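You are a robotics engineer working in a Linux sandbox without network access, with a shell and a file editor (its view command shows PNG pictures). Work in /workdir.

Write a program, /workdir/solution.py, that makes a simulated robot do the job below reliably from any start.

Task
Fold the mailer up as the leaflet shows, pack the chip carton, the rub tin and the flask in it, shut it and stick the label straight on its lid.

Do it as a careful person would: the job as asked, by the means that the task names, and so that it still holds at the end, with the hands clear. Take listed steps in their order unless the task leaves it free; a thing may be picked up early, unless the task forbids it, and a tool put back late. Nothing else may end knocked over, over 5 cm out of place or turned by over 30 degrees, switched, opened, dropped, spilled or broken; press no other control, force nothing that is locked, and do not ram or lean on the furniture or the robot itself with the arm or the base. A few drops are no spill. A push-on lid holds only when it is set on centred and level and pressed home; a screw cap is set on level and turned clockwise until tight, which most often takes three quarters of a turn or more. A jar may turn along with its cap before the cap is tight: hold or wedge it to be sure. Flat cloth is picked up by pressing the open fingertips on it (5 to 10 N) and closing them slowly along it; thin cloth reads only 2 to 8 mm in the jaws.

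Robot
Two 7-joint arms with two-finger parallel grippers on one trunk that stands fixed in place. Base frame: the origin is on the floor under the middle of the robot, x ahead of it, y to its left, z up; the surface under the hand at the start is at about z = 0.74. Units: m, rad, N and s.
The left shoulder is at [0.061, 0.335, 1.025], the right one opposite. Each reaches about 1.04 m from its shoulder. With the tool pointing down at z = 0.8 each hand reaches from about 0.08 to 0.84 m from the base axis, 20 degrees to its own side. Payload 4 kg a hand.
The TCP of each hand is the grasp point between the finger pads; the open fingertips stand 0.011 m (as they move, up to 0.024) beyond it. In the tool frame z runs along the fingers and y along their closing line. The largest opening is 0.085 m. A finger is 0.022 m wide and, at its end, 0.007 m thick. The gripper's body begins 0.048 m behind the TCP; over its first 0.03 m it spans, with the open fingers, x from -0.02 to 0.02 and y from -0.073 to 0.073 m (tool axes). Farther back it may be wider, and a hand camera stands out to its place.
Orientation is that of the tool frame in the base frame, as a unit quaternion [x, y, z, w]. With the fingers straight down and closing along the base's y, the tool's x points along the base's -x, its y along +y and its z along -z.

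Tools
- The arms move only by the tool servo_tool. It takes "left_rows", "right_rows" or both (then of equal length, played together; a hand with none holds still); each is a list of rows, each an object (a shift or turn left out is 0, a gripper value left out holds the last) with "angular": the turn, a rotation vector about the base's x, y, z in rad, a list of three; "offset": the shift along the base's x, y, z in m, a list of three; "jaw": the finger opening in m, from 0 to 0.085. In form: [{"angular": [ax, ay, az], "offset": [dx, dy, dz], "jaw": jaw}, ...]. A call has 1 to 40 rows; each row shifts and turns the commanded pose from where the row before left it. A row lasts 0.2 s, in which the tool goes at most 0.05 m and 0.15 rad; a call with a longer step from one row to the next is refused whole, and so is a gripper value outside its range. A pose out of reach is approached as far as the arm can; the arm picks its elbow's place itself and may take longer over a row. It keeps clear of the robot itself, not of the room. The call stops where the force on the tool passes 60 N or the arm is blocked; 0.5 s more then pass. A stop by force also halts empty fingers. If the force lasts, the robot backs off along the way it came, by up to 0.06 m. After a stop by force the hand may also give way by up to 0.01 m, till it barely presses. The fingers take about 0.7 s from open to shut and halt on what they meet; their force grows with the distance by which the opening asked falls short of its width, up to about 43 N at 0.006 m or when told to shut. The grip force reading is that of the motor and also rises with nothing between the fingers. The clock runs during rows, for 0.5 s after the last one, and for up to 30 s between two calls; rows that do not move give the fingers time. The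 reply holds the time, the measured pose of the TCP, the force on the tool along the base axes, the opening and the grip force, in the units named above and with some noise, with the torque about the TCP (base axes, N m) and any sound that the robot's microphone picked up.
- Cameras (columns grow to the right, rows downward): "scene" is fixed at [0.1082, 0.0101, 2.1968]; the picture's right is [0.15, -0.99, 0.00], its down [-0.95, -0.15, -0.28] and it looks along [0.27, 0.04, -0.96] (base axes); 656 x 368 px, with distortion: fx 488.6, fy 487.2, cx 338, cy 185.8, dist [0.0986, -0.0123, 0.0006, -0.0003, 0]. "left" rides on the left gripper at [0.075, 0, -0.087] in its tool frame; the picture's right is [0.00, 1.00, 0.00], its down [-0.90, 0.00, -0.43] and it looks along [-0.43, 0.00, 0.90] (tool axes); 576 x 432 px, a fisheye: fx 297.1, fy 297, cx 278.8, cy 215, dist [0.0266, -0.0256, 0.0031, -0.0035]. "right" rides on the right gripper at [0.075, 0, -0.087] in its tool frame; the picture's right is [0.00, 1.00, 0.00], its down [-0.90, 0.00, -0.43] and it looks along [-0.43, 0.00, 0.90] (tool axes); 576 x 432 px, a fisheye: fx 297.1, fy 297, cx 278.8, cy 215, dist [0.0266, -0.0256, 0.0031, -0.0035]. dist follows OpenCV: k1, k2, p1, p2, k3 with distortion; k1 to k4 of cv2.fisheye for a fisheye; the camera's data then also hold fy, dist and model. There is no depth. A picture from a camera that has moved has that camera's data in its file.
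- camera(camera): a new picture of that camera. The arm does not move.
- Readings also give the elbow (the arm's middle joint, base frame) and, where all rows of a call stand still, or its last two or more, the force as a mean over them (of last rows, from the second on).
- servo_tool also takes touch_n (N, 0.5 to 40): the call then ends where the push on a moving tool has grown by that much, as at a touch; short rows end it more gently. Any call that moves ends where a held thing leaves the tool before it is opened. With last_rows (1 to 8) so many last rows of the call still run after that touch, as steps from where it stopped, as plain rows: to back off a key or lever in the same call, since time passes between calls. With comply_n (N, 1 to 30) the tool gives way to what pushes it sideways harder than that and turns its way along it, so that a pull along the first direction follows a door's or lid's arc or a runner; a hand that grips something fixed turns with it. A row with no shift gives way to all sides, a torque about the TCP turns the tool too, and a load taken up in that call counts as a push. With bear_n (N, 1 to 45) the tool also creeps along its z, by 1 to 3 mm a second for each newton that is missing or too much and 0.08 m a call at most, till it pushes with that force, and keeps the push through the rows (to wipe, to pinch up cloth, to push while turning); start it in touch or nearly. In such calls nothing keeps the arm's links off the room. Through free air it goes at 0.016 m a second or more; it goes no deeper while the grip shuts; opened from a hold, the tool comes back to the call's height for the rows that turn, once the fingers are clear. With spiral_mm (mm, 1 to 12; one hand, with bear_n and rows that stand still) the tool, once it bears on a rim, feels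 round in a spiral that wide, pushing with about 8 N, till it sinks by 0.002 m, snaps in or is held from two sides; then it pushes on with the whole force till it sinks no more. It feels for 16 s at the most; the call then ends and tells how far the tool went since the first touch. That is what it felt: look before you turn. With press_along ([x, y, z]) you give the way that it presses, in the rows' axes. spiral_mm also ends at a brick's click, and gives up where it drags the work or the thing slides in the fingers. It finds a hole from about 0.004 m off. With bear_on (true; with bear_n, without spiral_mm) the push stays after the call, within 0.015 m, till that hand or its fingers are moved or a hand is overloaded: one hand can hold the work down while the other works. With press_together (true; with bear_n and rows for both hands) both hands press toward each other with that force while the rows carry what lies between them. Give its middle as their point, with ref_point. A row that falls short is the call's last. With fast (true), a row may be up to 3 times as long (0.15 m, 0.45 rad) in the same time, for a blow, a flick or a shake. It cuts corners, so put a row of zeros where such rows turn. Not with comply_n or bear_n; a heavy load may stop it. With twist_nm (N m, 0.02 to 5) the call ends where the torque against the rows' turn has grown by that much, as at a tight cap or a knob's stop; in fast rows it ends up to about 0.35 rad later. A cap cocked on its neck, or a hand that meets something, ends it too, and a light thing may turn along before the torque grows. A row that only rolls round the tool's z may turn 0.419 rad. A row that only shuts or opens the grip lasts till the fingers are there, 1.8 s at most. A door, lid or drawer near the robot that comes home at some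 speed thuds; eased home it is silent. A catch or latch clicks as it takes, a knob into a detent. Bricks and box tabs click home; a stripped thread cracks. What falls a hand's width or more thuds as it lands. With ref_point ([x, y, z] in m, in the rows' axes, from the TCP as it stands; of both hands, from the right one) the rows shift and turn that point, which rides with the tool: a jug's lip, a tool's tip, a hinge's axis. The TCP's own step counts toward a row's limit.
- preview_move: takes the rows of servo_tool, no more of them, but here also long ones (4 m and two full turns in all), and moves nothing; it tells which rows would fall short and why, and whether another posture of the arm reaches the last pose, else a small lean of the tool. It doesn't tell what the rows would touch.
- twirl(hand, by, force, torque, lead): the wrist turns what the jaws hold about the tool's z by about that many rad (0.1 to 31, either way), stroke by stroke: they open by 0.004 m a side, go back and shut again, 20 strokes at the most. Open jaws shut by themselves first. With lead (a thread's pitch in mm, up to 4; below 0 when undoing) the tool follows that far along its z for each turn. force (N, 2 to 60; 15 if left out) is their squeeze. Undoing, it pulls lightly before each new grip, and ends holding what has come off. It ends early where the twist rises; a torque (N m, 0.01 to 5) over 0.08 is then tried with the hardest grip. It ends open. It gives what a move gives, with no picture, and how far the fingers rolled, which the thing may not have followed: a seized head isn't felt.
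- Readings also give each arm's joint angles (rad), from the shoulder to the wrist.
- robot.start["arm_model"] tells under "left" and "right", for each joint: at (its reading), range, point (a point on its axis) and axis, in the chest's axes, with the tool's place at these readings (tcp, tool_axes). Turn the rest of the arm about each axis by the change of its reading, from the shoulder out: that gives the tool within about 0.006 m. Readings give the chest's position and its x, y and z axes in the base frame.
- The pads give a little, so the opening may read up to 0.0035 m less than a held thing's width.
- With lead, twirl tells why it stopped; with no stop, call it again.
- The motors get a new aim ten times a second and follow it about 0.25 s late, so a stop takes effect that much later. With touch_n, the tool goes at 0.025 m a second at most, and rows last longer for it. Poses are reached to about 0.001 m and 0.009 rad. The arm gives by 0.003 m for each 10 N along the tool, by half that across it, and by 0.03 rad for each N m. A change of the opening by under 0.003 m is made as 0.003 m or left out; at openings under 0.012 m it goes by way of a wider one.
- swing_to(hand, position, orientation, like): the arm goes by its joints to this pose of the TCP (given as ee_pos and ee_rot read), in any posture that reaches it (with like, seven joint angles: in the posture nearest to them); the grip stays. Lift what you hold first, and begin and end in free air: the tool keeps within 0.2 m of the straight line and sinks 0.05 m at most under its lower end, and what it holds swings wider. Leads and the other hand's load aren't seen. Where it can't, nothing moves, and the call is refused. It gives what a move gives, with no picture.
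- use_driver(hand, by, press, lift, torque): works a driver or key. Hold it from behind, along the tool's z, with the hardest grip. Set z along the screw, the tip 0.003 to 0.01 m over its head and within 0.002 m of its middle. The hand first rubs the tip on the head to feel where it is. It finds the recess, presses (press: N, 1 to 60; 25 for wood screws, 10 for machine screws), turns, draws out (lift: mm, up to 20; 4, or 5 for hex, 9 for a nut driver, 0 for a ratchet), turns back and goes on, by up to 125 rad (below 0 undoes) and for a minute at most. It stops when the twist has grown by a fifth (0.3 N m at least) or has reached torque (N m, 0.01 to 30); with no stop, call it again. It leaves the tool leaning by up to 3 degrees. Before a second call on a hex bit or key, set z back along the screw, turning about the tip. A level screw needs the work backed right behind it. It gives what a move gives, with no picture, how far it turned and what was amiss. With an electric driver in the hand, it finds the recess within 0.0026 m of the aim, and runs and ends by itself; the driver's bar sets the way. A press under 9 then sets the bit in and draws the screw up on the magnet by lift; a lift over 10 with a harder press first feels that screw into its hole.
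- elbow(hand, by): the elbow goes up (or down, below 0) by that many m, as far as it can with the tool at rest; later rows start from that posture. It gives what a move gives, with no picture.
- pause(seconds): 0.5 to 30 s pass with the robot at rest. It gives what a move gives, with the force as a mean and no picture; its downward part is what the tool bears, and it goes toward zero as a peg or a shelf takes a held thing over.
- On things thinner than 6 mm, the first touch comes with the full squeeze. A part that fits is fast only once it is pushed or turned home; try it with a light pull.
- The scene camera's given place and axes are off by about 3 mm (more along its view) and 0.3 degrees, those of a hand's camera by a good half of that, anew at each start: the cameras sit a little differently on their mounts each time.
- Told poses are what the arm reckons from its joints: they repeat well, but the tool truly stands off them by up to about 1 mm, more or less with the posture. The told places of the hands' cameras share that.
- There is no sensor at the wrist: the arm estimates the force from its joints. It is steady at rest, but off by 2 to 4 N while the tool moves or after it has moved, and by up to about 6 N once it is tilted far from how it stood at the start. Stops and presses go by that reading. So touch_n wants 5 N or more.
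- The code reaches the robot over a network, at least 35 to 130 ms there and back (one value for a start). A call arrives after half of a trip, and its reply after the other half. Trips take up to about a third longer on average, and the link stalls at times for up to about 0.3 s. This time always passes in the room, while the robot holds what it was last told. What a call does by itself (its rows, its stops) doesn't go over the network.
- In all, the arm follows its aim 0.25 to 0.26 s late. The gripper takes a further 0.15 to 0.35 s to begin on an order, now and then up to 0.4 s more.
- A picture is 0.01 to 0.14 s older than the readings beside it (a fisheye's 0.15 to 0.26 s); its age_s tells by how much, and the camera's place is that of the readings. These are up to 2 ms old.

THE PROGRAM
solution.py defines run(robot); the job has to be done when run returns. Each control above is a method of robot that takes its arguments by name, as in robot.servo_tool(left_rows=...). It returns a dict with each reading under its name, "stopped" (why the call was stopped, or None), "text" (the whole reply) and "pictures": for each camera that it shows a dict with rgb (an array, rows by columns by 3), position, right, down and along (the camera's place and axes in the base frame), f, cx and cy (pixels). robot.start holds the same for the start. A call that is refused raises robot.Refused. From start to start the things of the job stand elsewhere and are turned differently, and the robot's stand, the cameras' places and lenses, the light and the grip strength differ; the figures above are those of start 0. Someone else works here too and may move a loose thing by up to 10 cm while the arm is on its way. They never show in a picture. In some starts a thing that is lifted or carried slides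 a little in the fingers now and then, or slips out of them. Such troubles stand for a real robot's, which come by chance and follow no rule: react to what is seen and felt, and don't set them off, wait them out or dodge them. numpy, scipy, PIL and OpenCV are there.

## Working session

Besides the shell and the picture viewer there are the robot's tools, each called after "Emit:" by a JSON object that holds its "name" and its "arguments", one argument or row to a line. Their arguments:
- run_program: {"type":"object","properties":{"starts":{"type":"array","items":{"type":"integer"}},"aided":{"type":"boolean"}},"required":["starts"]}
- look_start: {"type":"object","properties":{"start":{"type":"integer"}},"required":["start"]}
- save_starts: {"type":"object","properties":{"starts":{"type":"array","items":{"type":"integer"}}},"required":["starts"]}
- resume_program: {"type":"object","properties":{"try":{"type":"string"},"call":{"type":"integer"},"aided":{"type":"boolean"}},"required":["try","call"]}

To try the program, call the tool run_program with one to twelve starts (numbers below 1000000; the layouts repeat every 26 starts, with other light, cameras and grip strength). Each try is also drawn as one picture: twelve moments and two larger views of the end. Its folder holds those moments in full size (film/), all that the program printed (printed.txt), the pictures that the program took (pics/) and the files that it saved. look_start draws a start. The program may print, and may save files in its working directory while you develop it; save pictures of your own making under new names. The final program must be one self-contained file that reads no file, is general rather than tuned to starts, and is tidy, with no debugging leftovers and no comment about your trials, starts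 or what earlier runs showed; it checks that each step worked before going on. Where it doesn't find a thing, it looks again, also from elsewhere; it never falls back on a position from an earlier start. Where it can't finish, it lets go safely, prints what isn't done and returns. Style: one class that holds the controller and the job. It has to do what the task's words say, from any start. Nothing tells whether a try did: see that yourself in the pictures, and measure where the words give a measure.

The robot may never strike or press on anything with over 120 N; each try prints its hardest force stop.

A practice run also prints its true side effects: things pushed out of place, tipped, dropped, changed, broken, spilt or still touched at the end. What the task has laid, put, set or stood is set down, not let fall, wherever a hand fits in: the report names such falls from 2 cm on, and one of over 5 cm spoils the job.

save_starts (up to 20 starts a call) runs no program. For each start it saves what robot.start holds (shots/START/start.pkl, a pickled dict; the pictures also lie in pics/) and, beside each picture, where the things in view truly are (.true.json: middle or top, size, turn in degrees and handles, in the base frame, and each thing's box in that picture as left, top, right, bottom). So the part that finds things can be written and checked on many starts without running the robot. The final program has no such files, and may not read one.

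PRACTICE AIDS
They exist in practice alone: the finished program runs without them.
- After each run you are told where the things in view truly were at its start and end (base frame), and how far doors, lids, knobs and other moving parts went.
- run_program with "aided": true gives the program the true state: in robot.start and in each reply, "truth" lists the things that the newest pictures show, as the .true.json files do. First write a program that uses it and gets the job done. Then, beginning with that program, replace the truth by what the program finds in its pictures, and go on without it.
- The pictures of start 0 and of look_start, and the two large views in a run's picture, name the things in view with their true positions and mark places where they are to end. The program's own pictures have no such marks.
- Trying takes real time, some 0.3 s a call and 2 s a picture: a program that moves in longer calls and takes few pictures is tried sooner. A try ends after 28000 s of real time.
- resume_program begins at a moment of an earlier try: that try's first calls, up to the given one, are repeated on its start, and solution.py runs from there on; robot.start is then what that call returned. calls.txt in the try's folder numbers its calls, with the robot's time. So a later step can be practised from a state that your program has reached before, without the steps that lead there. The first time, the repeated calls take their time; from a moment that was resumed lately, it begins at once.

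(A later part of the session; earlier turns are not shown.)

```bash
cd /workdir/dev; cat src/2_motion.py src/4_look.py
```

```text
class MailerPacker:
    """The controller and the job."""

    def __init__(self, robot):
        self.robot = robot
        self.now = robot.start
        self.sounds = ""
        self.frame = np.zeros(3)
        self.aim = {hand: self.measured(hand) for hand in SIDES}
        self.jaw = {hand: self.now[hand + "_opening"] for hand in SIDES}
        self.task = dict.fromkeys(SIDES)  # what each hand presses or holds
        self.mounts = {hand: np.zeros(6) for hand in SIDES}
        self.mount_information = np.diag(np.tile([0.002] * 3 + [0.0035] * 3, 2) ** -2.0)
        self.table_colour = {hand: np.full(3, 190.0) for hand in SIDES}
        self.front = self.left = self.foot = None
        self.box = self.label = None
        self.goods = {}
        self.packed = []
        self.skew = None  # how the label is held
        self.laid = False
        self.bends = dict.fromkeys(HINGES, 0.0)
        self.loose = set()  # hinges whose bend has to be measured

    # The arms' state, in the working frame unless the base frame is named

    def measured(self, hand):
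        """The TCP's position and axes in the base frame."""
        return np.array(self.now[hand + "_ee_pos"]), Rotation.from_quat(self.now[hand + "_ee_rot"]).as_matrix()

    def to_base(self, pose):
        """The TCP's position and axes in the base frame for a hand pose."""
        tip, axes, jaw = pose
        return put(self.frame, tip - axes[:, 2] * tip_length(jaw)), turn(Z, self.frame[2]) @ axes

    def from_base(self, position, axes, jaw):
        return local(self.frame, position + axes[:, 2] * tip_length(jaw)), turn(Z, -self.frame[2]) @ axes, jaw

    def here(self, hand):
        return self.from_base(*self.aim[hand], self.jaw[hand])

    def tip(self, hand):
        return self.from_base(*self.measured(hand), min(self.now[hand + "_opening"], OPEN))[0]

    def force(self, hand):
        return turn(Z, -self.frame[2]) @ self.now[hand + "_contact_force"]

    def arm(self, hand):
        """Balls round a hand and its forearm, in the base frame."""
        position, axes = self.measured(hand)
        centres, radii = hull((position + axes[:, 2] * tip_length(self.jaw[hand]), axes, self.jaw[hand]))
        forearm = np.linspace(position - WRIST * axes[:, 2], self.now[hand + "_elbow"], 6)
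        return np.vstack([centres, forearm]), np.r_[radii, [0.055] * 6]

    def kinematics(self, hand, angles):
        """The TCP's position and axes, the Jacobian and the joints' points, in the base frame."""
        model = self.robot.start["arm_model"][hand]
        rotation, shift = np.eye(3), np.array(self.now["chest position"])
        points, axes = [], []
        for zero, point, axis, angle in zip(model["at"], model["point"], model["axis"], angles):
            points.append(rotation @ point + shift)
            axes.append(rotation @ axis)
            rotation = rotation @ turn(unit(axis), np.degrees(angle - zero))
            shift = points[-1] - rotation @ point
        position = rotation @ model["tcp"] + shift
        jacobian = np.hstack([np.cross(axes, position - np.array(points)), axes]).T
        return position, rotation @ np.transpose(model["tool_axes"]), jacobian, points

    def strain(self, hand, path, angles=None):
        """How far following a path would take the arm toward its limits; near zero if it is easy."""
        angles = np.array(self.now[hand + "_joint angles"] if angles is None else angles)
        excess, swivels, bent = np.zeros(7), [], []
        for goal, goal_axes in map(self.to_base, path):
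            for _ in range(12):
                position, axes, jacobian, points = self.kinematics(hand, angles)
                error = np.r_[goal - position, rotvec(goal_axes @ axes.T)]
                if abs(error).max() < 0.004:
                    break
                step = jacobian.T @ np.linalg.solve(jacobian @ jacobian.T + 1e-4 * np.eye(6), error)
                angles = angles + step / max(1, abs(step).max() / 0.25)
            along, elbow = unit(points[5] - shoulder(hand)), points[3] - shoulder(hand)
            up = unit(Z - along * along[2])
            swivels.append(np.degrees(np.arctan2(SIDES[hand] * elbow @ np.cross(along, up), elbow @ up)))
            excess = np.maximum(excess, abs(angles) - JOINT_LIMITS + JOINT_MARGINS)
            bent.append(angles[3])
        return excess.sum() + max(0, 0.3 - min(bent)) + max(0, -22 - min(swivels), max(swivels) - 68) / 60

    # Moving

    def note(self, reply):
        self.now = reply
        self.sounds += " ".join(re.findall("heard:.*", reply["text"]))

    def pause(self, seconds):
        self.note(self.robot.pause(seconds=seconds))

    def sync(self, hand):
        """Takes the aim to be where the hand is."""
        self.aim[hand] = self.measured(hand)[0], self.aim[hand][1]

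    def waypoints(self, hand, poses, speed, spin):
        """A path of TCP positions, axes and openings in the base frame, cut into steps of one row each."""
        points = [(*self.aim[hand], self.jaw[hand])]
        for goal, goal_axes, goal_jaw in poses:
            start, axes, jaw = points[-1]
            twist = rotvec(goal_axes @ axes.T)
            rows = int(max(np.linalg.norm(goal - start) / speed, np.linalg.norm(twist) / spin) / 0.2 - 1e-6) + 1
            points += [(start + t * (goal - start), Rotation.from_rotvec(t * twist).as_matrix() @ axes,
                        jaw + t * (goal_jaw - jaw)) for t in np.arange(1, rows + 1) / rows]
        return points[1:]

    def rows(self, hand, points):
        """The servo rows that take a hand's aim through some waypoints."""
        rows = []
        for position, axes, jaw in points:
            offset, twist = position - self.aim[hand][0], rotvec(axes @ self.aim[hand][1].T)
            rows.append({"offset": offset.tolist(), "angular": twist.tolist(), "jaw": min(max(jaw, 0), OPEN)})
            self.aim[hand], self.jaw[hand] = (position, axes), rows[-1]["jaw"]
        return rows

    def move(self, paths, speed=0.22, spin=0.7, touch=None):
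        """Takes hands along paths. Returns whether a touch ended it.

        Card that shifts between the fingers doesn't end the move; any other stop is an error.
        """
        queues = {hand: [(*self.to_base(pose), pose[2]) for pose in path] for hand, path in paths.items()}
        repeats = 0
        while any(queues.values()):
            queues = {hand: self.waypoints(hand, queue, speed, spin) for hand, queue in queues.items()}
            length = max(map(len, queues.values()))
            queues = {hand: queue + queue[-1:] * (length - len(queue)) for hand, queue in queues.items()}
            call = {hand + "_rows": self.rows(hand, queue[:40]) for hand, queue in queues.items()}
            self.note(self.robot.servo_tool(**call, **({"touch_n": touch} if touch else {})))
            stop = self.now["stopped"] or ("a pose is out of reach" if "out of reach" in self.now["text"] else "")
            done = 40
            if stop:
                self.aim = {hand: self.measured(hand) for hand in SIDES}
                if "as much as was asked" in stop:
                    return True
                if "left the tool" not in stop or any(self.task[hand] in CARRIED for hand in paths):
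                    raise RuntimeError(stop)
                done = int(re.search(r"row (\d+)", stop).group(1))
                if done >= length and repeats < 2:
                    done, repeats = length - 1, repeats + 1
                self.jaw.update({hand: queue[done - 1][2] for hand, queue in queues.items()})
            queues = {hand: queue[done:] for hand, queue in queues.items()}
        return False

    def run(self, hand, path, speed=0.22, **options):
        return self.move({hand: path}, speed, **options)

    def shift(self, hand, by, speed=0.22, **options):
        tip, axes, jaw = self.here(hand)
        return self.run(hand, [(tip + by, axes, jaw)], speed, **options)

    def grip(self, hand, jaw):
        self.note(self.robot.servo_tool(**{hand + "_rows": [{"jaw": jaw}]}))
        self.jaw[hand] = jaw

    def swing(self, hand, pose, angles):
        """Takes an arm by its joints to a pose, in the posture nearest to the angles. Returns whether it went."""
        position, axes = self.to_base(pose)
        try:
            self.note(self.robot.swing_to(hand=hand, position=position.tolist(), like=angles.tolist(),
                                          orientation=Rotation.from_matrix(axes).as_quat().tolist()))
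        except self.robot.Refused:
            return False
        self.aim[hand] = self.measured(hand) if self.now["stopped"] else (position, axes)
        return True

    def unwind(self, hand, pose):
        """Swings an arm into an easy posture at a pose."""
        for swivel in (20, 0, 40):
            if self.swing(hand, pose, posture(hand, *self.to_base(pose), swivel)):
                break

    def obstacles(self, hand):
        """Balls round all that a hand has to keep clear of."""
        groups = [self.arm(HANDS[-SIDES[hand]])]
        if self.box is not None:
            groups.append((np.vstack(folded(FILLINGS, self.box, self.bends)), 0.005))
        if self.label is not None:
            top = filling(FEEDER_OUTLINE, 0.02)
            groups.append((put(self.label, np.vstack([top + z * Z for z in (0.03, FEEDER_HEIGHT - 0.012)])), 0.015))
        if self.foot is not None:
            wall = [(self.back(y) + 0.04 + 0.2 * z, y, TABLE_Z + z)
                    for y in np.arange(-0.45, 0.7, 0.04) for z in np.arange(0, 0.3, 0.04)]
            groups.append((np.array(wall), 0.035))
        return (local(self.frame, np.vstack([centres for centres, _ in groups])),
                np.concatenate([np.broadcast_to(radii, len(centres)) for centres, radii in groups]))

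    @staticmethod
    def crowding(path, obstacles):
        """How close a hand on a path comes to the obstacles; zero if it stays well clear."""
        total, last = 0, path[0][0]
        for tip, axes, jaw in path:
            for point in np.linspace(last, tip, int(np.linalg.norm(tip - last) / 0.03) + 2)[1:]:
                centres, radii = hull((point, axes, jaw))
                gap = (cdist(centres, obstacles[0]) - radii[:, None] - obstacles[1]).min()
                total += 0.1 * max(0, 1 - gap / 0.02) ** 2
            last = tip
        return total

    def routes(self, hand, start, goal, top):
        """Ways up, across and down, with the wrist rolling either way, and how long each is."""
        across = np.cross(start[1][:, 2], goal[1][:, 2]) + 1e-9
        tilt = np.degrees(np.arctan2(np.linalg.norm(across), start[1][:, 2] @ goal[1][:, 2]))
        left_over = (turn(unit(across), tilt) @ start[1]).T @ goal[1]
        short = np.degrees(np.arctan2(left_over[1, 0], left_over[0, 0]))
        higher = [] if self.task[hand] in GOODS else [z for z in (0.14, 0.2, 0.28) if z > top + 0.02]
        for height in [top] + higher:
            first, last = (np.r_[pose[0][:2], max(pose[0][2], height)] for pose in (start, goal))
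            detours = [0 * Y] + [turn(Z, -self.frame[2]) @ d for d in (-0.09 * X, -0.1 * SIDES[hand] * Y)]
            for detour in detours:
                length = np.linalg.norm(last - first) + 2 * np.linalg.norm(detour)
                for roll in (short, short - np.copysign(360, short)):
                    steps = int(max(np.hypot(roll, tilt) / 16, length / 0.088)) + 1
                    path = [(first + t * (last - first) + sin(180 * t) * detour,
                             turn(unit(across), t * tilt) @ start[1] @ turn(Z, t * roll), goal[2] if t else start[2])
                            for t in np.linspace(0, 1, steps + 1)]
                    yield [start] + path + [goal], 0.1 * (length + 2 * height) + abs(roll) / 20000

    def best_route(self, hand, start, goal, top, then, angles=None):
        """The clearest and easiest route, and its strain together with the path that is to follow."""
        obstacles = self.obstacles(hand)
        ranked = sorted(((length + self.crowding(path, obstacles), path)
                         for path, length in self.routes(hand, start, goal, top)), key=lambda entry: entry[0])
        least, best = np.inf, None
        for cost, path in ranked[:8]:
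            if cost >= least or cost > ranked[0][0] + 0.3:
                break
            strain = self.strain(hand, path + then, angles)
            if cost + strain < least:
                least, best = cost + strain, (path[1:], strain)
        return best

    def plan(self, hand, goal, top, then):
        """The least strain on the way to a pose and along the path to follow, and any swing that it takes."""
        then = list(then)[::2]
        least, choice = self.best_route(hand, self.here(hand), goal, top, then)[1], None
        if least > 0.05 and self.task[hand] is None:
            spot = local(self.frame, vec(0.42, -0.36 * SIDES[hand], TABLE_Z + 0.3))
            bar = least - 0.04
            for swivel in (25, 40, 10, 55, -5):
                for roll in (0, 60, -60):
                    rest = spot, turn(Z, roll) @ tool(-Z, goal[1][:, 0] + 0.001 * X), self.jaw[hand]
                    angles = posture(hand, *self.to_base(rest), swivel)
                    if bar > 0.005 and (abs(angles) < JOINT_LIMITS - 0.1).all():
                        trial = self.best_route(hand, rest, goal, top, then, angles)[1]
                        if trial < bar:
                            least, bar, choice = trial, trial - 0.01, (rest, angles)
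        return least, choice

    def travel(self, hand, goal, top=0.1, then=()):
        """Goes to a pose through free air, in a posture that also suits the path to follow."""
        tip, axes, jaw = self.here(hand)
        if np.linalg.norm(tip - goal[0]) < 0.001 and abs(axes - goal[1]).max() < 0.01 and jaw == goal[2]:
            return
        swing = self.plan(hand, goal, top, then)[1]
        if swing:
            self.rise(hand, swing[0][0])
            if not self.swing(hand, *swing):
                self.unwind(hand, swing[0])
                self.swing(hand, *swing)
        path = self.best_route(hand, self.here(hand), goal, top, list(then)[::2])[0]
        self.run(hand, path, 0.12 if self.task[hand] else 0.22)
        if np.linalg.norm(self.measured(hand)[0] - self.aim[hand][0]) > 0.003:
            self.sync(hand)

    def rise(self, hand, spot):
        """Goes up toward a spot as far as the arm's present posture allows."""
        tip, axes, jaw = self.here(hand)
        goals = [(point, rolled, jaw) for point in (spot, np.r_[tip[:2], spot[2]])
                 for rolled in (tool(-Z, axes[:, 0] + 0.001 * X), axes)]
        routes = [self.best_route(hand, (tip, axes, jaw), goal, 0.14, []) for goal in goals]
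        self.run(hand, min(routes, key=lambda route: max(route[1], 0.05))[0])

    def bear(self, hand, wanted, zero):
        """Steps the aim until the force on the tool is the wanted one."""
        for _ in range(2):
            lack = wanted - (self.force(hand) - zero)
            if abs(lack).max() < 2.5:
                break
            self.shift(hand, -np.clip(lack * [0.0005, 0.0006, 0.00055], -0.012, 0.012), 0.06)

    def let_go(self, hand):
        """Ends whatever a hand presses or holds, and draws it back."""
        task, self.task[hand] = self.task[hand], None
        if task == "press":
            _, axes, jaw = self.here(hand)
            self.run(hand, [(self.tip(hand) + rise * Z, axes, jaw) for rise in (0.002, 0.05)])
            self.sync(hand)
        elif task is not None:
            self.grip(hand, min(OPEN, self.now[hand + "_opening"] + (0.014 if task in GOODS else 0.027)))
            self.shift(hand, -0.06 * self.here(hand)[1][:, 2])

    # Looking round

    def aloft(self, x, y, height, axes, jaw=OPEN):
        """A hand pose that is given by the base frame's x, y and axes."""
        return local(self.frame, vec(x, y, TABLE_Z + height)), turn(Z, -self.frame[2]) @ axes, jaw

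    def post(self, hand, near=False):
        """Takes a hand to where it sees the mailer: near it, or aside and out of the other's way."""
        s = SIDES[hand]
        x = np.clip(self.box[0] - 0.02, 0.38, 0.56)
        axes = turn(Z, SQUARE) @ (lean(turn(Z, 35 * s) @ -Y, 6 * s) if near else lean(s * X, 28 * s))
        pose = self.aloft(x, self.box[1] - s * (0.14 if near else 0.29), 0.2, axes)
        tip, now, jaw = self.here(hand)
        if np.linalg.norm(tip - pose[0]) > 0.025 or abs(now - pose[1]).max() > 0.1 or jaw < OPEN:
            self.travel(hand, pose, 0.14)

    def survey(self):
        """Looks the whole table over with both hands."""
        for hand, y in (("right", -0.4), ("left", 0.42)):
            self.unwind(hand, self.aloft(0.5, y, 0.31, lean(np.sign(y) * Y)))
        views = []
        for x in (0.52, 0.42, 0.6):
            for stations in ((("left", 0.48, Y), ("right", -0.1, Y)), (("right", -0.4, -Y), ("left", 0.17, -Y))):
                for hand, y, camera in stations:
                    self.travel(hand, self.aloft(x, y, 0.31, lean(camera)), 0.25)
                views += [self.view(hand) for hand in SIDES]
            self.find_table(views)
            self.find_leaflet(views)
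            if self.box is None:
                self.find_blank(views)
            if self.box is not None:
                self.find_goods(views, GOODS)
                self.find_label(views)
            if self.label is not None and len(self.goods) == len(GOODS):
                break
        if self.box is None:
            raise RuntimeError("the blank isn't to be seen")

    def look(self, hand, *outcomes):
        """Measures the mailer's place and bends; outcomes are the bends that the last step may have left."""
        hoped, other = outcomes[0] if outcomes else {}, HANDS[-SIDES[hand]]
        self.loose |= set(hoped)
        spreads = {name: 16 if name in hoped else 4 for name in HINGES if name in self.loose}
        before, views = dict(self.bends), []
        self.bends.update(hoped)
        for near, far in ((hand, other), (other, hand)):
            free = [h for h in (far, near) if self.task[h] is None]
            for h in free:
                self.post(h, h == near)
            views += [self.view(h) for h in free]
            fits = [self.fit_mailer(views, self.box, {**before, **bends}, spreads, calibrate=not any(before.values()) and not hoped)
                    for bends in (*outcomes, {})]
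            place, bends, share, _ = min(fits, key=lambda fit: fit[3] + 150 * (fit[2] <= 0.6))
            if share > 0.6:
                self.box, self.bends, self.frame = place, bends, place
                return views
        self.bends = before
        raise RuntimeError("the mailer doesn't look as it should")

    @staticmethod
    def moved(before, after):
        return np.linalg.norm((after - before)[:2]) > 0.012 or abs(wrap(after[2] - before[2])) > 4

    def watch(self, *hands):
        """Checks from where the hands are that nobody has moved the mailer since it was measured."""
        place, _, share, _ = self.fit_mailer([self.view(hand) for hand in hands], self.box, self.bends, {})
        if share > 0.5 and self.moved(self.box, place):
            self.box = place
            raise RuntimeError("the mailer has been moved")

    def search(self, hand, spots, find):
        """Looks down from one spot after another until find is satisfied."""
        for x, y, camera in spots:
            self.travel(hand, self.aloft(x, y, 0.27, lean(camera)), 0.2)
            if find([self.view(hand)]):
                return True
        return False
```

```bash
cd /workdir/dev; cat src/1_model.py src/7_label.py
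```

```text
"""Folds a mailer from its blank, packs three goods in it, shuts it and labels it.

A place is (x, y, yaw) on the table. A hand pose is (fingertip point, tool axes, jaw opening) in
the frame of the thing being worked on, with heights counted from the table. In the mailer's
frame X runs to the right, Y from the front wall toward the lid and Z up. Angles are in degrees,
and a side is -1 for left and 1 for right.
"""
import re

import cv2
import numpy as np
from scipy.spatial.distance import cdist
from scipy.spatial.transform import Rotation

X, Y, Z = np.eye(3)
HANDS = {-1: "left", 1: "right"}
SIDES = {"left": -1, "right": 1}
JOINT_LIMITS = np.array([3.054, 2.199, 3.054, 2.53, 3.054, 2.042, 3.054])
JOINT_MARGINS = np.array([0.2, 0.1, 0.2, 0.06, 0.3, 0.08, 0.3])
OPEN = 0.085
WRIST = 0.3096  # from the TCP back to the wrist
FINGER = np.array([(x, y, z) for x in (-0.011, 0.011) for y, z in ((0, 0), (0.007, 0), (0.012, -0.005))])
FINGERS = np.vstack([FINGER, FINGER * [1, -1, 1]])

TABLE_Z = 0.74
SQUARE = -90.0  # yaw of a mailer whose front wall faces the robot
CARD = 0.003
LID_HINGE = np.array([0, 0.06, 0.0726])  # once the back wall stands
LID_HEIGHT = 0.074
GOODS = {"chip carton": (0.095, 0.052), "rub tin": (0.091, 0.055), "flask": (0.099, 0.046)}
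GOODS_HEIGHT = 0.016
LABEL = (0.092, 0.096)
LABEL_SPOT = np.array([0.025, 0.003, 0])  # on the lid, as the leaflet shows it
LEAFLET_WIDTH = 0.42
FEEDER_HEIGHT = 0.075
FEEDER_OUTLINE = np.array([(-0.06, -0.048, 0), (0.06, -0.048, 0), (0.06, 0.094, 0), (-0.06, 0.094, 0)])
CORNERS = np.array([(u, v, 0) for u in (-1, 1) for v in (-1, 1)])
CARRIED = (*GOODS, "label")


def vec(*values):
    return np.array(values, float)


def unit(v):
    return np.asarray(v, float) / np.linalg.norm(v)


def sin(degrees):
    return np.sin(np.radians(degrees))


def cos(degrees):
    return np.cos(np.radians(degrees))


def wrap(degrees):
    return (degrees + 180) % 360 - 180


def span(first, last, step=6):
    return np.linspace(first, last, int(abs(last - first) / step) + 2)


def turn(axis, degrees):
    k = np.array([[0, -axis[2], axis[1]], [axis[2], 0, -axis[0]], [-axis[1], axis[0], 0]])
    return np.eye(3) + sin(degrees) * k + (1 - cos(degrees)) * k @ k


def rotvec(rotation):
    return Rotation.from_matrix(rotation).as_rotvec()


def tool(fingers, camera):
    """Tool axes with the fingers along one direction and the camera toward another."""
    z = unit(fingers)
    x = unit(camera - z * np.dot(camera, z))
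    return np.column_stack([x, np.cross(z, x), z])


def lean(camera, toward_x=0.0, toward_y=0.0):
    """Tool axes pointing down, the wrist leaning toward +X and +Y by the given angles."""
    return tool(-vec(np.tan(np.radians(toward_x)), np.tan(np.radians(toward_y)), 1), camera)


def tip_length(jaw):
    """How far the fingertips stand beyond the TCP."""
    return 0.011 + 0.93 * (np.sqrt(0.0571 ** 2 - (0.0376 - (OPEN - jaw) / 2) ** 2) - 0.043)


def hull(pose):
    """Centres and radii of balls that enclose the gripper, its camera and the wrist."""
    tip, axes, jaw = pose
    end = tip_length(jaw)
    balls = [(0, 0, -0.07, 0.028), (0, 0, -0.11, 0.042), (-0.04, 0, -0.1, 0.024), (0.085, 0, -0.1, 0.024),
             (0, 0, -0.17, 0.048), (0, 0, -0.24, 0.048), (0, 0, -0.31, 0.052)]
    for s in HANDS:
        balls += [(0, s * (jaw / 2 + 0.005), end - back, 0.012) for back in (0.011, 0.029)]
        balls += [(0, s * (0.022 + 0.37 * jaw), -0.04, 0.018), (0, s * (0.036 + 0.2 * jaw), -0.066, 0.021),
                  (0.052, s * 0.024, -0.145, 0.028)]
    balls = np.array(balls)
    return tip + (balls[:, :3] - end * Z) @ axes.T, balls[:, 3]


def shoulder(hand):
    return vec(0.06, -0.33 * SIDES[hand], 1.025)


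def posture(hand, position, axes, swivel):
    """Joint angles that reach a TCP pose with the elbow swivelled outward from the top, if any do."""
    s, upper, fore = SIDES[hand], 0.4208, 0.3143
    wrist = position - WRIST * axes[:, 2] - shoulder(hand)
    reach, along = np.linalg.norm(wrist), unit(wrist)
    if not 0.2 < reach < upper + fore - 0.004:
        return None
    up = unit(Z - along * along[2])
    foot = (upper ** 2 - fore ** 2 + reach ** 2) / (2 * reach)
    elbow = foot * along + np.sqrt(upper ** 2 - foot ** 2) * (cos(swivel) * up + sin(swivel) * s * np.cross(along, up))
    angles, frame = [], np.eye(3)
    for link in (elbow, wrist - elbow, axes[:, 2]):
        x, y, z = frame.T @ unit(link)
        angles += [np.arctan2(y, x), np.arccos(np.clip(z, -1, 1))]
        frame = frame @ Rotation.from_euler("ZY", angles[-2:]).as_matrix()
    x, y, _ = frame.T @ -axes[:, 0]
    return np.r_[angles, np.arctan2(y, x)] * [s, 1, -s, 1, -s, 1, -s]


def put(place, points):
    """Points of a thing at a place, in the base frame."""
    return np.asarray(points) @ turn(Z, place[2]).T + vec(place[0], place[1], TABLE_Z)


def local(place, points):
    """Points of the base frame, as seen from a thing at a place."""
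    return (points - vec(place[0], place[1], TABLE_Z)) @ turn(Z, place[2])


def rectangle(size, middle=(0.0, 0.0), height=0.0):
    return np.array([(middle[0] + a * size[0] / 2, middle[1] + b * size[1] / 2, height)
                     for a, b in ((-1, -1), (1, -1), (1, 1), (-1, 1))])


def rim(outline, step, thickness=CARD):
    """Points round a flat outline: on its underside, on its top and a little farther along it."""
    points, ahead = [], []
    for a, b in zip(outline, np.roll(outline, -1, 0)):
        n = int(np.linalg.norm(b - a) / step) + 1
        points += [a + (b - a) * (i + 0.5) / n for i in range(n)]
        ahead += [0.001 * unit(b - a)] * n
    points = np.array(points)
    return np.array([points, points + thickness * Z, points + ahead])


def filling(outline, step):
    """Points spread over a flat outline."""
    low, high = outline.min(0), outline.max(0)
    grid = [(x, y) for x in np.arange(low[0] + step / 3, high[0], step)
            for y in np.arange(low[1] + step / 3, high[1], step)]
    contour = outline[:, :2].astype(np.float32)
    inside = [(x, y, low[2]) for x, y in grid if cv2.pointPolygonTest(contour, (x, y), False) >= 0]
    return np.array(inside).reshape(-1, 3)


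def blank_panels():
    """name: (parent, point on the crease, direction away from it, outline) in the flat blank."""
    def whole(half):
        return np.array([(u, v, 0) for u, v in half] + [(-u, v, 0) for u, v in half[::-1]])

    def part(points, s, t=1):
        return np.array([(s * u, t * v, 0) for u, v in points])

    def strip(s, inner, outer, inner_half, outer_half):
        return part([(inner, -inner_half), (outer, -outer_half), (outer, outer_half), (inner, inner_half)], s)

    ear = [(0.095, 0.1275), (0.125, 0.125), (0.149, 0.112), (0.149, 0.066), (0.145, 0.062), (0.095, 0.062)]
    wing = [(0.087, 0.132), (0.107, 0.138), (0.127, 0.154), (0.148, 0.181), (0.148, 0.216), (0.087, 0.237)]
    tuck = [(0.0817, 0.2446), (0.0817, 0.29), (0.076, 0.302), (0.064, 0.3085)]
    panels = {"base": (None, None, None, whole([(0.0983, -0.059), (0.0983, 0.059)])),
              "front wall": ("base", -0.059 * Y, -Y, whole([(0.096, -0.059), (0.096, -0.1298)])),
              "back wall": ("base", 0.059 * Y, Y, whole([(0.096, 0.059), (0.096, 0.1301)])),
              "lid": ("back wall", 0.1301 * Y, Y, whole([(0.088, 0.1301), (0.088, 0.2446)])),
              "tuck": ("lid", 0.2446 * Y, Y, whole(tuck))}
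    for s, side in HANDS.items():
        out = s * X
        panels[f"{side} front ear"] = "front wall", 0.095 * out, out, part(ear, s, -1)
        panels[f"{side} back ear"] = "back wall", 0.095 * out, out, part(ear, s)
        panels[f"{side} outer wall"] = "base", 0.0983 * out, out, strip(s, 0.0983, 0.1693, 0.0603, 0.0603)
        panels[f"{side} wall top"] = f"{side} outer wall", 0.1693 * out, out, strip(s, 0.1693, 0.1762, 0.0603, 0.0563)
        panels[f"{side} inner wall"] = f"{side} wall top", 0.1762 * out, out, strip(s, 0.1762, 0.2445, 0.0563, 0.053)
        panels[f"{side} wing"] = "lid", 0.087 * out, out, part(wing, s)
    return panels


PANELS = blank_panels()
OUTLINES = {name: panel[3] for name, panel in PANELS.items()}
RIMS = {name: rim(outline, 0.007) for name, outline in OUTLINES.items()}
FILLINGS = {name: filling(outline, 0.015) for name, outline in OUTLINES.items()}
HINGES = list(PANELS)[1:]


def fold(bends):
    """name: (rotation, shift) that takes each panel from the flat blank to where the bends put it."""
    moves = {"base": (np.eye(3), np.zeros(3))}
    for name in HINGES:
        parent, crease, away, _ = PANELS[name]
        rotation, shift = moves[parent]
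        pivot = crease + CARD / 2 * Z
        bend = turn(vec(away[1], -away[0], 0), bends[name])
        moves[name] = rotation @ bend, shift + rotation @ (pivot - bend @ pivot)
    return moves


def folded(points, place, bends):
    """The points given for each panel, in the base frame, as a list by panel."""
    return [put(place, points[name] @ rotation.T + shift) for name, (rotation, shift) in fold(bends).items()]


def project(view, points):
    """Pixels at which a hand camera's fisheye shows the points."""
    x, y, z = np.moveaxis((points - view["position"]) @ view["axes"], -1, 0)
    radius = np.hypot(x, y) + 1e-12
    angle = np.minimum(np.arctan2(radius, z), 1.4)
    scale = angle * np.polyval(np.r_[view["dist"][::-1], 1], angle ** 2) / radius
    return np.stack([view["f"] * x * scale + view["cx"], view["fy"] * y * scale + view["cy"]], -1)


def silhouette(view, rims):
    """The pixels of a view that panels with these rims cover."""
    mask = np.zeros(view["valid"].shape, np.uint8)
    pixels = np.round(project(view, np.hstack(rims)[:2]) * 8).astype(np.int32)
    for panel in np.split(pixels, np.cumsum([r.shape[1] for r in rims])[:-1], axis=1):
        for face in panel:
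            cv2.fillPoly(mask, [np.ascontiguousarray(face)], 1, shift=3)
    return mask > 0


def remount(view, error):
    """The view from a camera that is off its told place by a shift and a turn in its own axes."""
    return dict(view, position=view["position"] + view["axes"] @ error[:3],
                axes=view["axes"] @ Rotation.from_rotvec(error[3:]).as_matrix())


def ramp(values, low, high):
    return np.clip((values - low) / (high - low), 0, 1)


def tints(rgb):
    """Lightness, redness and yellowness of colours that are relative to the table's."""
    red, green, blue = np.moveaxis(np.log(np.maximum(rgb, 0.01)), -1, 0)
    return rgb[..., 1], red - green, green - blue


def sample(image, pixels):
    flat = pixels.reshape(-1, 2).astype(np.float32)
    padded = np.resize(flat, (len(flat) // 512 + 1, 512, 2))
    values = cv2.remap(image.astype(np.float32), padded, None, cv2.INTER_LINEAR)
    return values.reshape(-1, *image.shape[2:])[:len(flat)].reshape(pixels.shape[:-1] + image.shape[2:])


def grid(low, high, step, height=0.0):
    """Base frame points of a level map; its rows run along x and its columns along y."""
    xs, ys = np.meshgrid(np.arange(low[0], high[0], step), np.arange(low[1], high[1], step), indexing="ij")
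    return np.dstack([xs, ys, np.full(xs.shape, TABLE_Z + height)])


def paint(cells, outlines):
    """Which cells of a map lie within any of the outlines."""
    step = cells[1, 0, 0] - cells[0, 0, 0]
    mask = np.zeros(cells.shape[:2], np.uint8)
    for outline in outlines:
        corners = (outline[:, :2] - cells[0, 0, :2])[:, ::-1] / step
        cv2.fillPoly(mask, [np.round(corners * 16).astype(np.int32)], 1, shift=4)
    return mask > 0


def distance(cells, mask):
    """How far each cell of a map is from the masked ones."""
    return cv2.distanceTransform((~mask).astype(np.uint8), cv2.DIST_L2, 5) * (cells[1, 0, 0] - cells[0, 0, 0])


def match(cells, evidence, outlines, band, yaws):
    """For each cell, the best score and yaw of a shape with evidence in it and none just around it."""
    step = cells[1, 0, 0] - cells[0, 0, 0]
    size = step * np.ceil((max(np.linalg.norm(outline, axis=1).max() for outline in outlines) + band) / step)
    stencil = grid((-size, -size), (size + step / 2, size + step / 2), step)
    scores = []
    for yaw in yaws:
        inside = paint(stencil, [put((0, 0, yaw), outline) for outline in outlines])
        around = (distance(stencil, inside) <= band) & ~inside
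        kernel = inside / inside.sum() - 0.6 * around / around.sum()
        scores.append(cv2.filter2D(evidence.astype(np.float32), -1, kernel, borderType=cv2.BORDER_CONSTANT))
    return np.max(scores, 0), np.asarray(yaws)[np.argmax(scores, 0)]

    # The label. It is pinched by its near right corner; skew is how far from the right the fingers come.

    def label_grip(self, place, skew, height, pitch, ahead=0.0, back=0.0, jaw=0.0):
        """The pose of a hand that holds that corner raised, while the rest of the label lies at a place."""
        along = turn(Z, skew) @ Y
        axes = tool(along * cos(pitch) - Z * sin(pitch), np.cross(Z, along))
        tip = vec(0.028, -0.029 - 0.011 * sin(skew), height) + ahead * along - back * axes[:, 2]
        return local(self.frame, put(place, tip)), turn(Z, place[2] - self.frame[2]) @ axes, jaw

    def peel_path(self, skew):
        return ([self.label_grip(self.label, skew, FEEDER_HEIGHT, 8, back=back, jaw=0.024) for back in (0.04, 0)]
                + [self.label_grip(self.label, skew, FEEDER_HEIGHT + height, pitch, ahead)
                   for height, pitch, ahead in ((0, 8, 0), (0.01, 20, 0.001), (0.025, 35, 0.005), (0.045, 35, 0.015),
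                                                (0.07, 35, 0.03), (0.12, 35, 0.03))])

    def lay_path(self, skew, place):
        return [self.label_grip(place, skew, LID_HEIGHT + height, 35, ahead)
                for height, ahead in ((0.12, 0.03), (0.07, 0.03), (0.045, 0.015), (0.03, 0.008), (0.019, 0.004))]

    def label_spot(self):
        return np.r_[put(self.box, LABEL_SPOT)[:2], self.box[2]]

    def take_label(self):
        """Peels the label off its feeder with the right hand, while the left one keeps it in view."""
        def onward(skew):
            peel, lay = self.peel_path(skew), self.lay_path(skew, self.label_spot())
            twist = rotvec(lay[0][1] @ peel[-1][1].T)
            across = [(peel[-1][0] + t * (lay[0][0] - peel[-1][0]),
                       Rotation.from_rotvec(t * twist).as_matrix() @ peel[-1][1], 0.0) for t in np.linspace(0, 1, 9)]
            return peel + across + lay + [self.label_grip(self.label_spot(), skew, LID_HEIGHT + 0.019, 35, back=0.06)] * 2

        x, y = (0.5, -0.35) if self.label is None else self.label[:2]
        self.post("left")
        if not self.search("right", [(np.clip(x, 0.38, 0.6), y - 0.02, -Y), (0.45, -0.4, -Y), (0.55, -0.25, X)],
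                           self.find_label):
            raise RuntimeError("the label isn't to be seen")
        place, plans = self.label, {}
        for skew in (45, 60, 75, 30, 90):
            plans[skew] = self.plan("right", self.peel_path(skew)[0], 0.14, onward(skew))[0]
            if plans[skew] < 0.02:
                break
        self.skew = min(plans, key=plans.get)
        path = self.peel_path(self.skew)
        self.travel("right", path[0], 0.14, onward(self.skew))
        self.travel("left", self.aloft(min(place[0], 0.5), place[1] + 0.28, 0.26, lean(Y, 0, 35)), 0.2)
        if self.find_label([self.view("left")]) and self.moved(place, self.label):
            raise RuntimeError("the label has been moved")
        self.label = place
        self.run("right", path[1:2], 0.06)
        self.run("right", path[2:3], 0.03)
        self.grip("right", 0.0)
        self.task["right"] = "label"
        self.run("right", path[3:], 0.03)

    def label_on_lid(self, held):
        """The label's place in the mailer's frame, by those edges that lie flat, and whether it is sure."""
        def model(values):
            return [put(box, put(values, sheet) - TABLE_Z * Z)]

        self.travel("left", (vec(-0.07, 0.005, 0.15), lean(X, -25), OPEN), 0.14)
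        views = [self.view("left")]
        box, _, share, _ = self.fit_mailer(views, self.box, self.bends, {})
        box = box if share > 0.5 else self.box
        sheet = rim(rectangle(LABEL, height=LID_HEIGHT), 0.003, 0)
        if held:
            sheet = sheet[:, (sheet[0] - vec(0.028, -0.037, 0)) @ turn(Z, self.skew) @ Y > 0.045]
        images = [(-view["redness"], (view["redness"] < 0.2) & (view["light"] > 0.5), view["redness"] > 0.35)
                  for view in views]
        fits = [self.align(views, images, model, LABEL_SPOT + vec(u, v, 0), vec(0.02, 0.02, 10))
                for u in (0, -0.009, 0.009, 0.018) for v in (0, -0.009, -0.018, 0.006)]
        place, doubt, share = max(fits, key=lambda fit: fit[2])
        self.box = box
        return place, share > 0.6 and max(doubt[:2]) < 0.002 and doubt[2] < 1.5

    def lay_label(self):
        """Lowers the label on the lid, sets it straight, pins it there and lets go of its corner."""
        self.look("left")
        aim = self.label_spot()
        path = self.lay_path(self.skew, aim)
        self.travel("left", (vec(-0.07, 0.005, 0.15), lean(X, -25), OPEN), 0.14)
        self.watch("left")
        self.run("right", path[:1], 0.1, spin=0.5)
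        self.run("right", path[1:], 0.04)
        for _ in range(5):
            place, sure = self.label_on_lid(held=True)
            off = place - LABEL_SPOT if sure else vec(0, 0.008, 0)
            if max(abs(off[:2])) < 0.0025 and abs(off[2]) < 1:
                break
            aim = aim - turn(Z, self.box[2]) @ off
            self.run("right", self.lay_path(self.skew, aim)[-1:], 0.02, spin=0.2)
        pin = LABEL_SPOT + vec(-0.02, 0.025, LID_HEIGHT)
        self.run("left", [(pin + 0.015 * Z, lean(X, -15), 0.0)], 0.1)
        self.shift("left", -0.022 * Z, 0.01, touch=6)
        self.shift("left", -0.004 * Z, 0.02)
        self.task.update(left="press", right=None)
        self.grip("right", 0.014)
        self.run("right", [self.label_grip(aim, self.skew, LID_HEIGHT + 0.019, 35, back=0.06, jaw=0.014)], 0.02)
        self.let_go("left")
        self.laid = True

    def smooth_label(self):
        """Dabs the label down all over, from its far edge to its near one."""
        def height(v):
            self.travel("left", (vec(place[0], v, LID_HEIGHT + 0.008), axes, 0.0), LID_HEIGHT + 0.01)
            self.shift("left", -0.016 * Z, 0.005, touch=6)
            return self.tip("left")[2]

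        self.post("right")
        place, sure = self.label_on_lid(held=False)
        place, axes = place if sure else LABEL_SPOT, lean(X)
        ends = place[1] + vec(0.03, -0.03)
        plane = np.polyfit(ends, [height(v) for v in ends], 1)
        self.shift("left", 0.008 * Z)
        path = []
        for row, v in enumerate(np.linspace(0.042, -0.042, 7)):
            for u in np.linspace(-0.038, 0.038, 5)[::(-1) ** row]:
                spot = put(place, vec(u, v, 0))[:2]
                path += [(np.r_[spot, np.polyval(plane, spot[1]) + rise], axes, 0.0)
                         for rise in (0.006, 0.006, -0.0035, -0.0035, -0.0035, 0.006, 0.006)]
        self.run("left", path, 0.1)
        self.shift("left", 0.05 * Z)

    def stick_label(self):
        self.achieve("take the label", self.take_label, lambda: self.task["right"] == "label", tries=4)
        self.achieve("lay the label on the lid", self.lay_label, lambda: self.laid)
        self.smooth_label()
        place, sure = self.label_on_lid(held=False)
        for hand in SIDES:
            self.post(hand)
        if not sure or abs(place[2]) > 5:
            raise RuntimeError("the label isn't seen to lie straight")
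```

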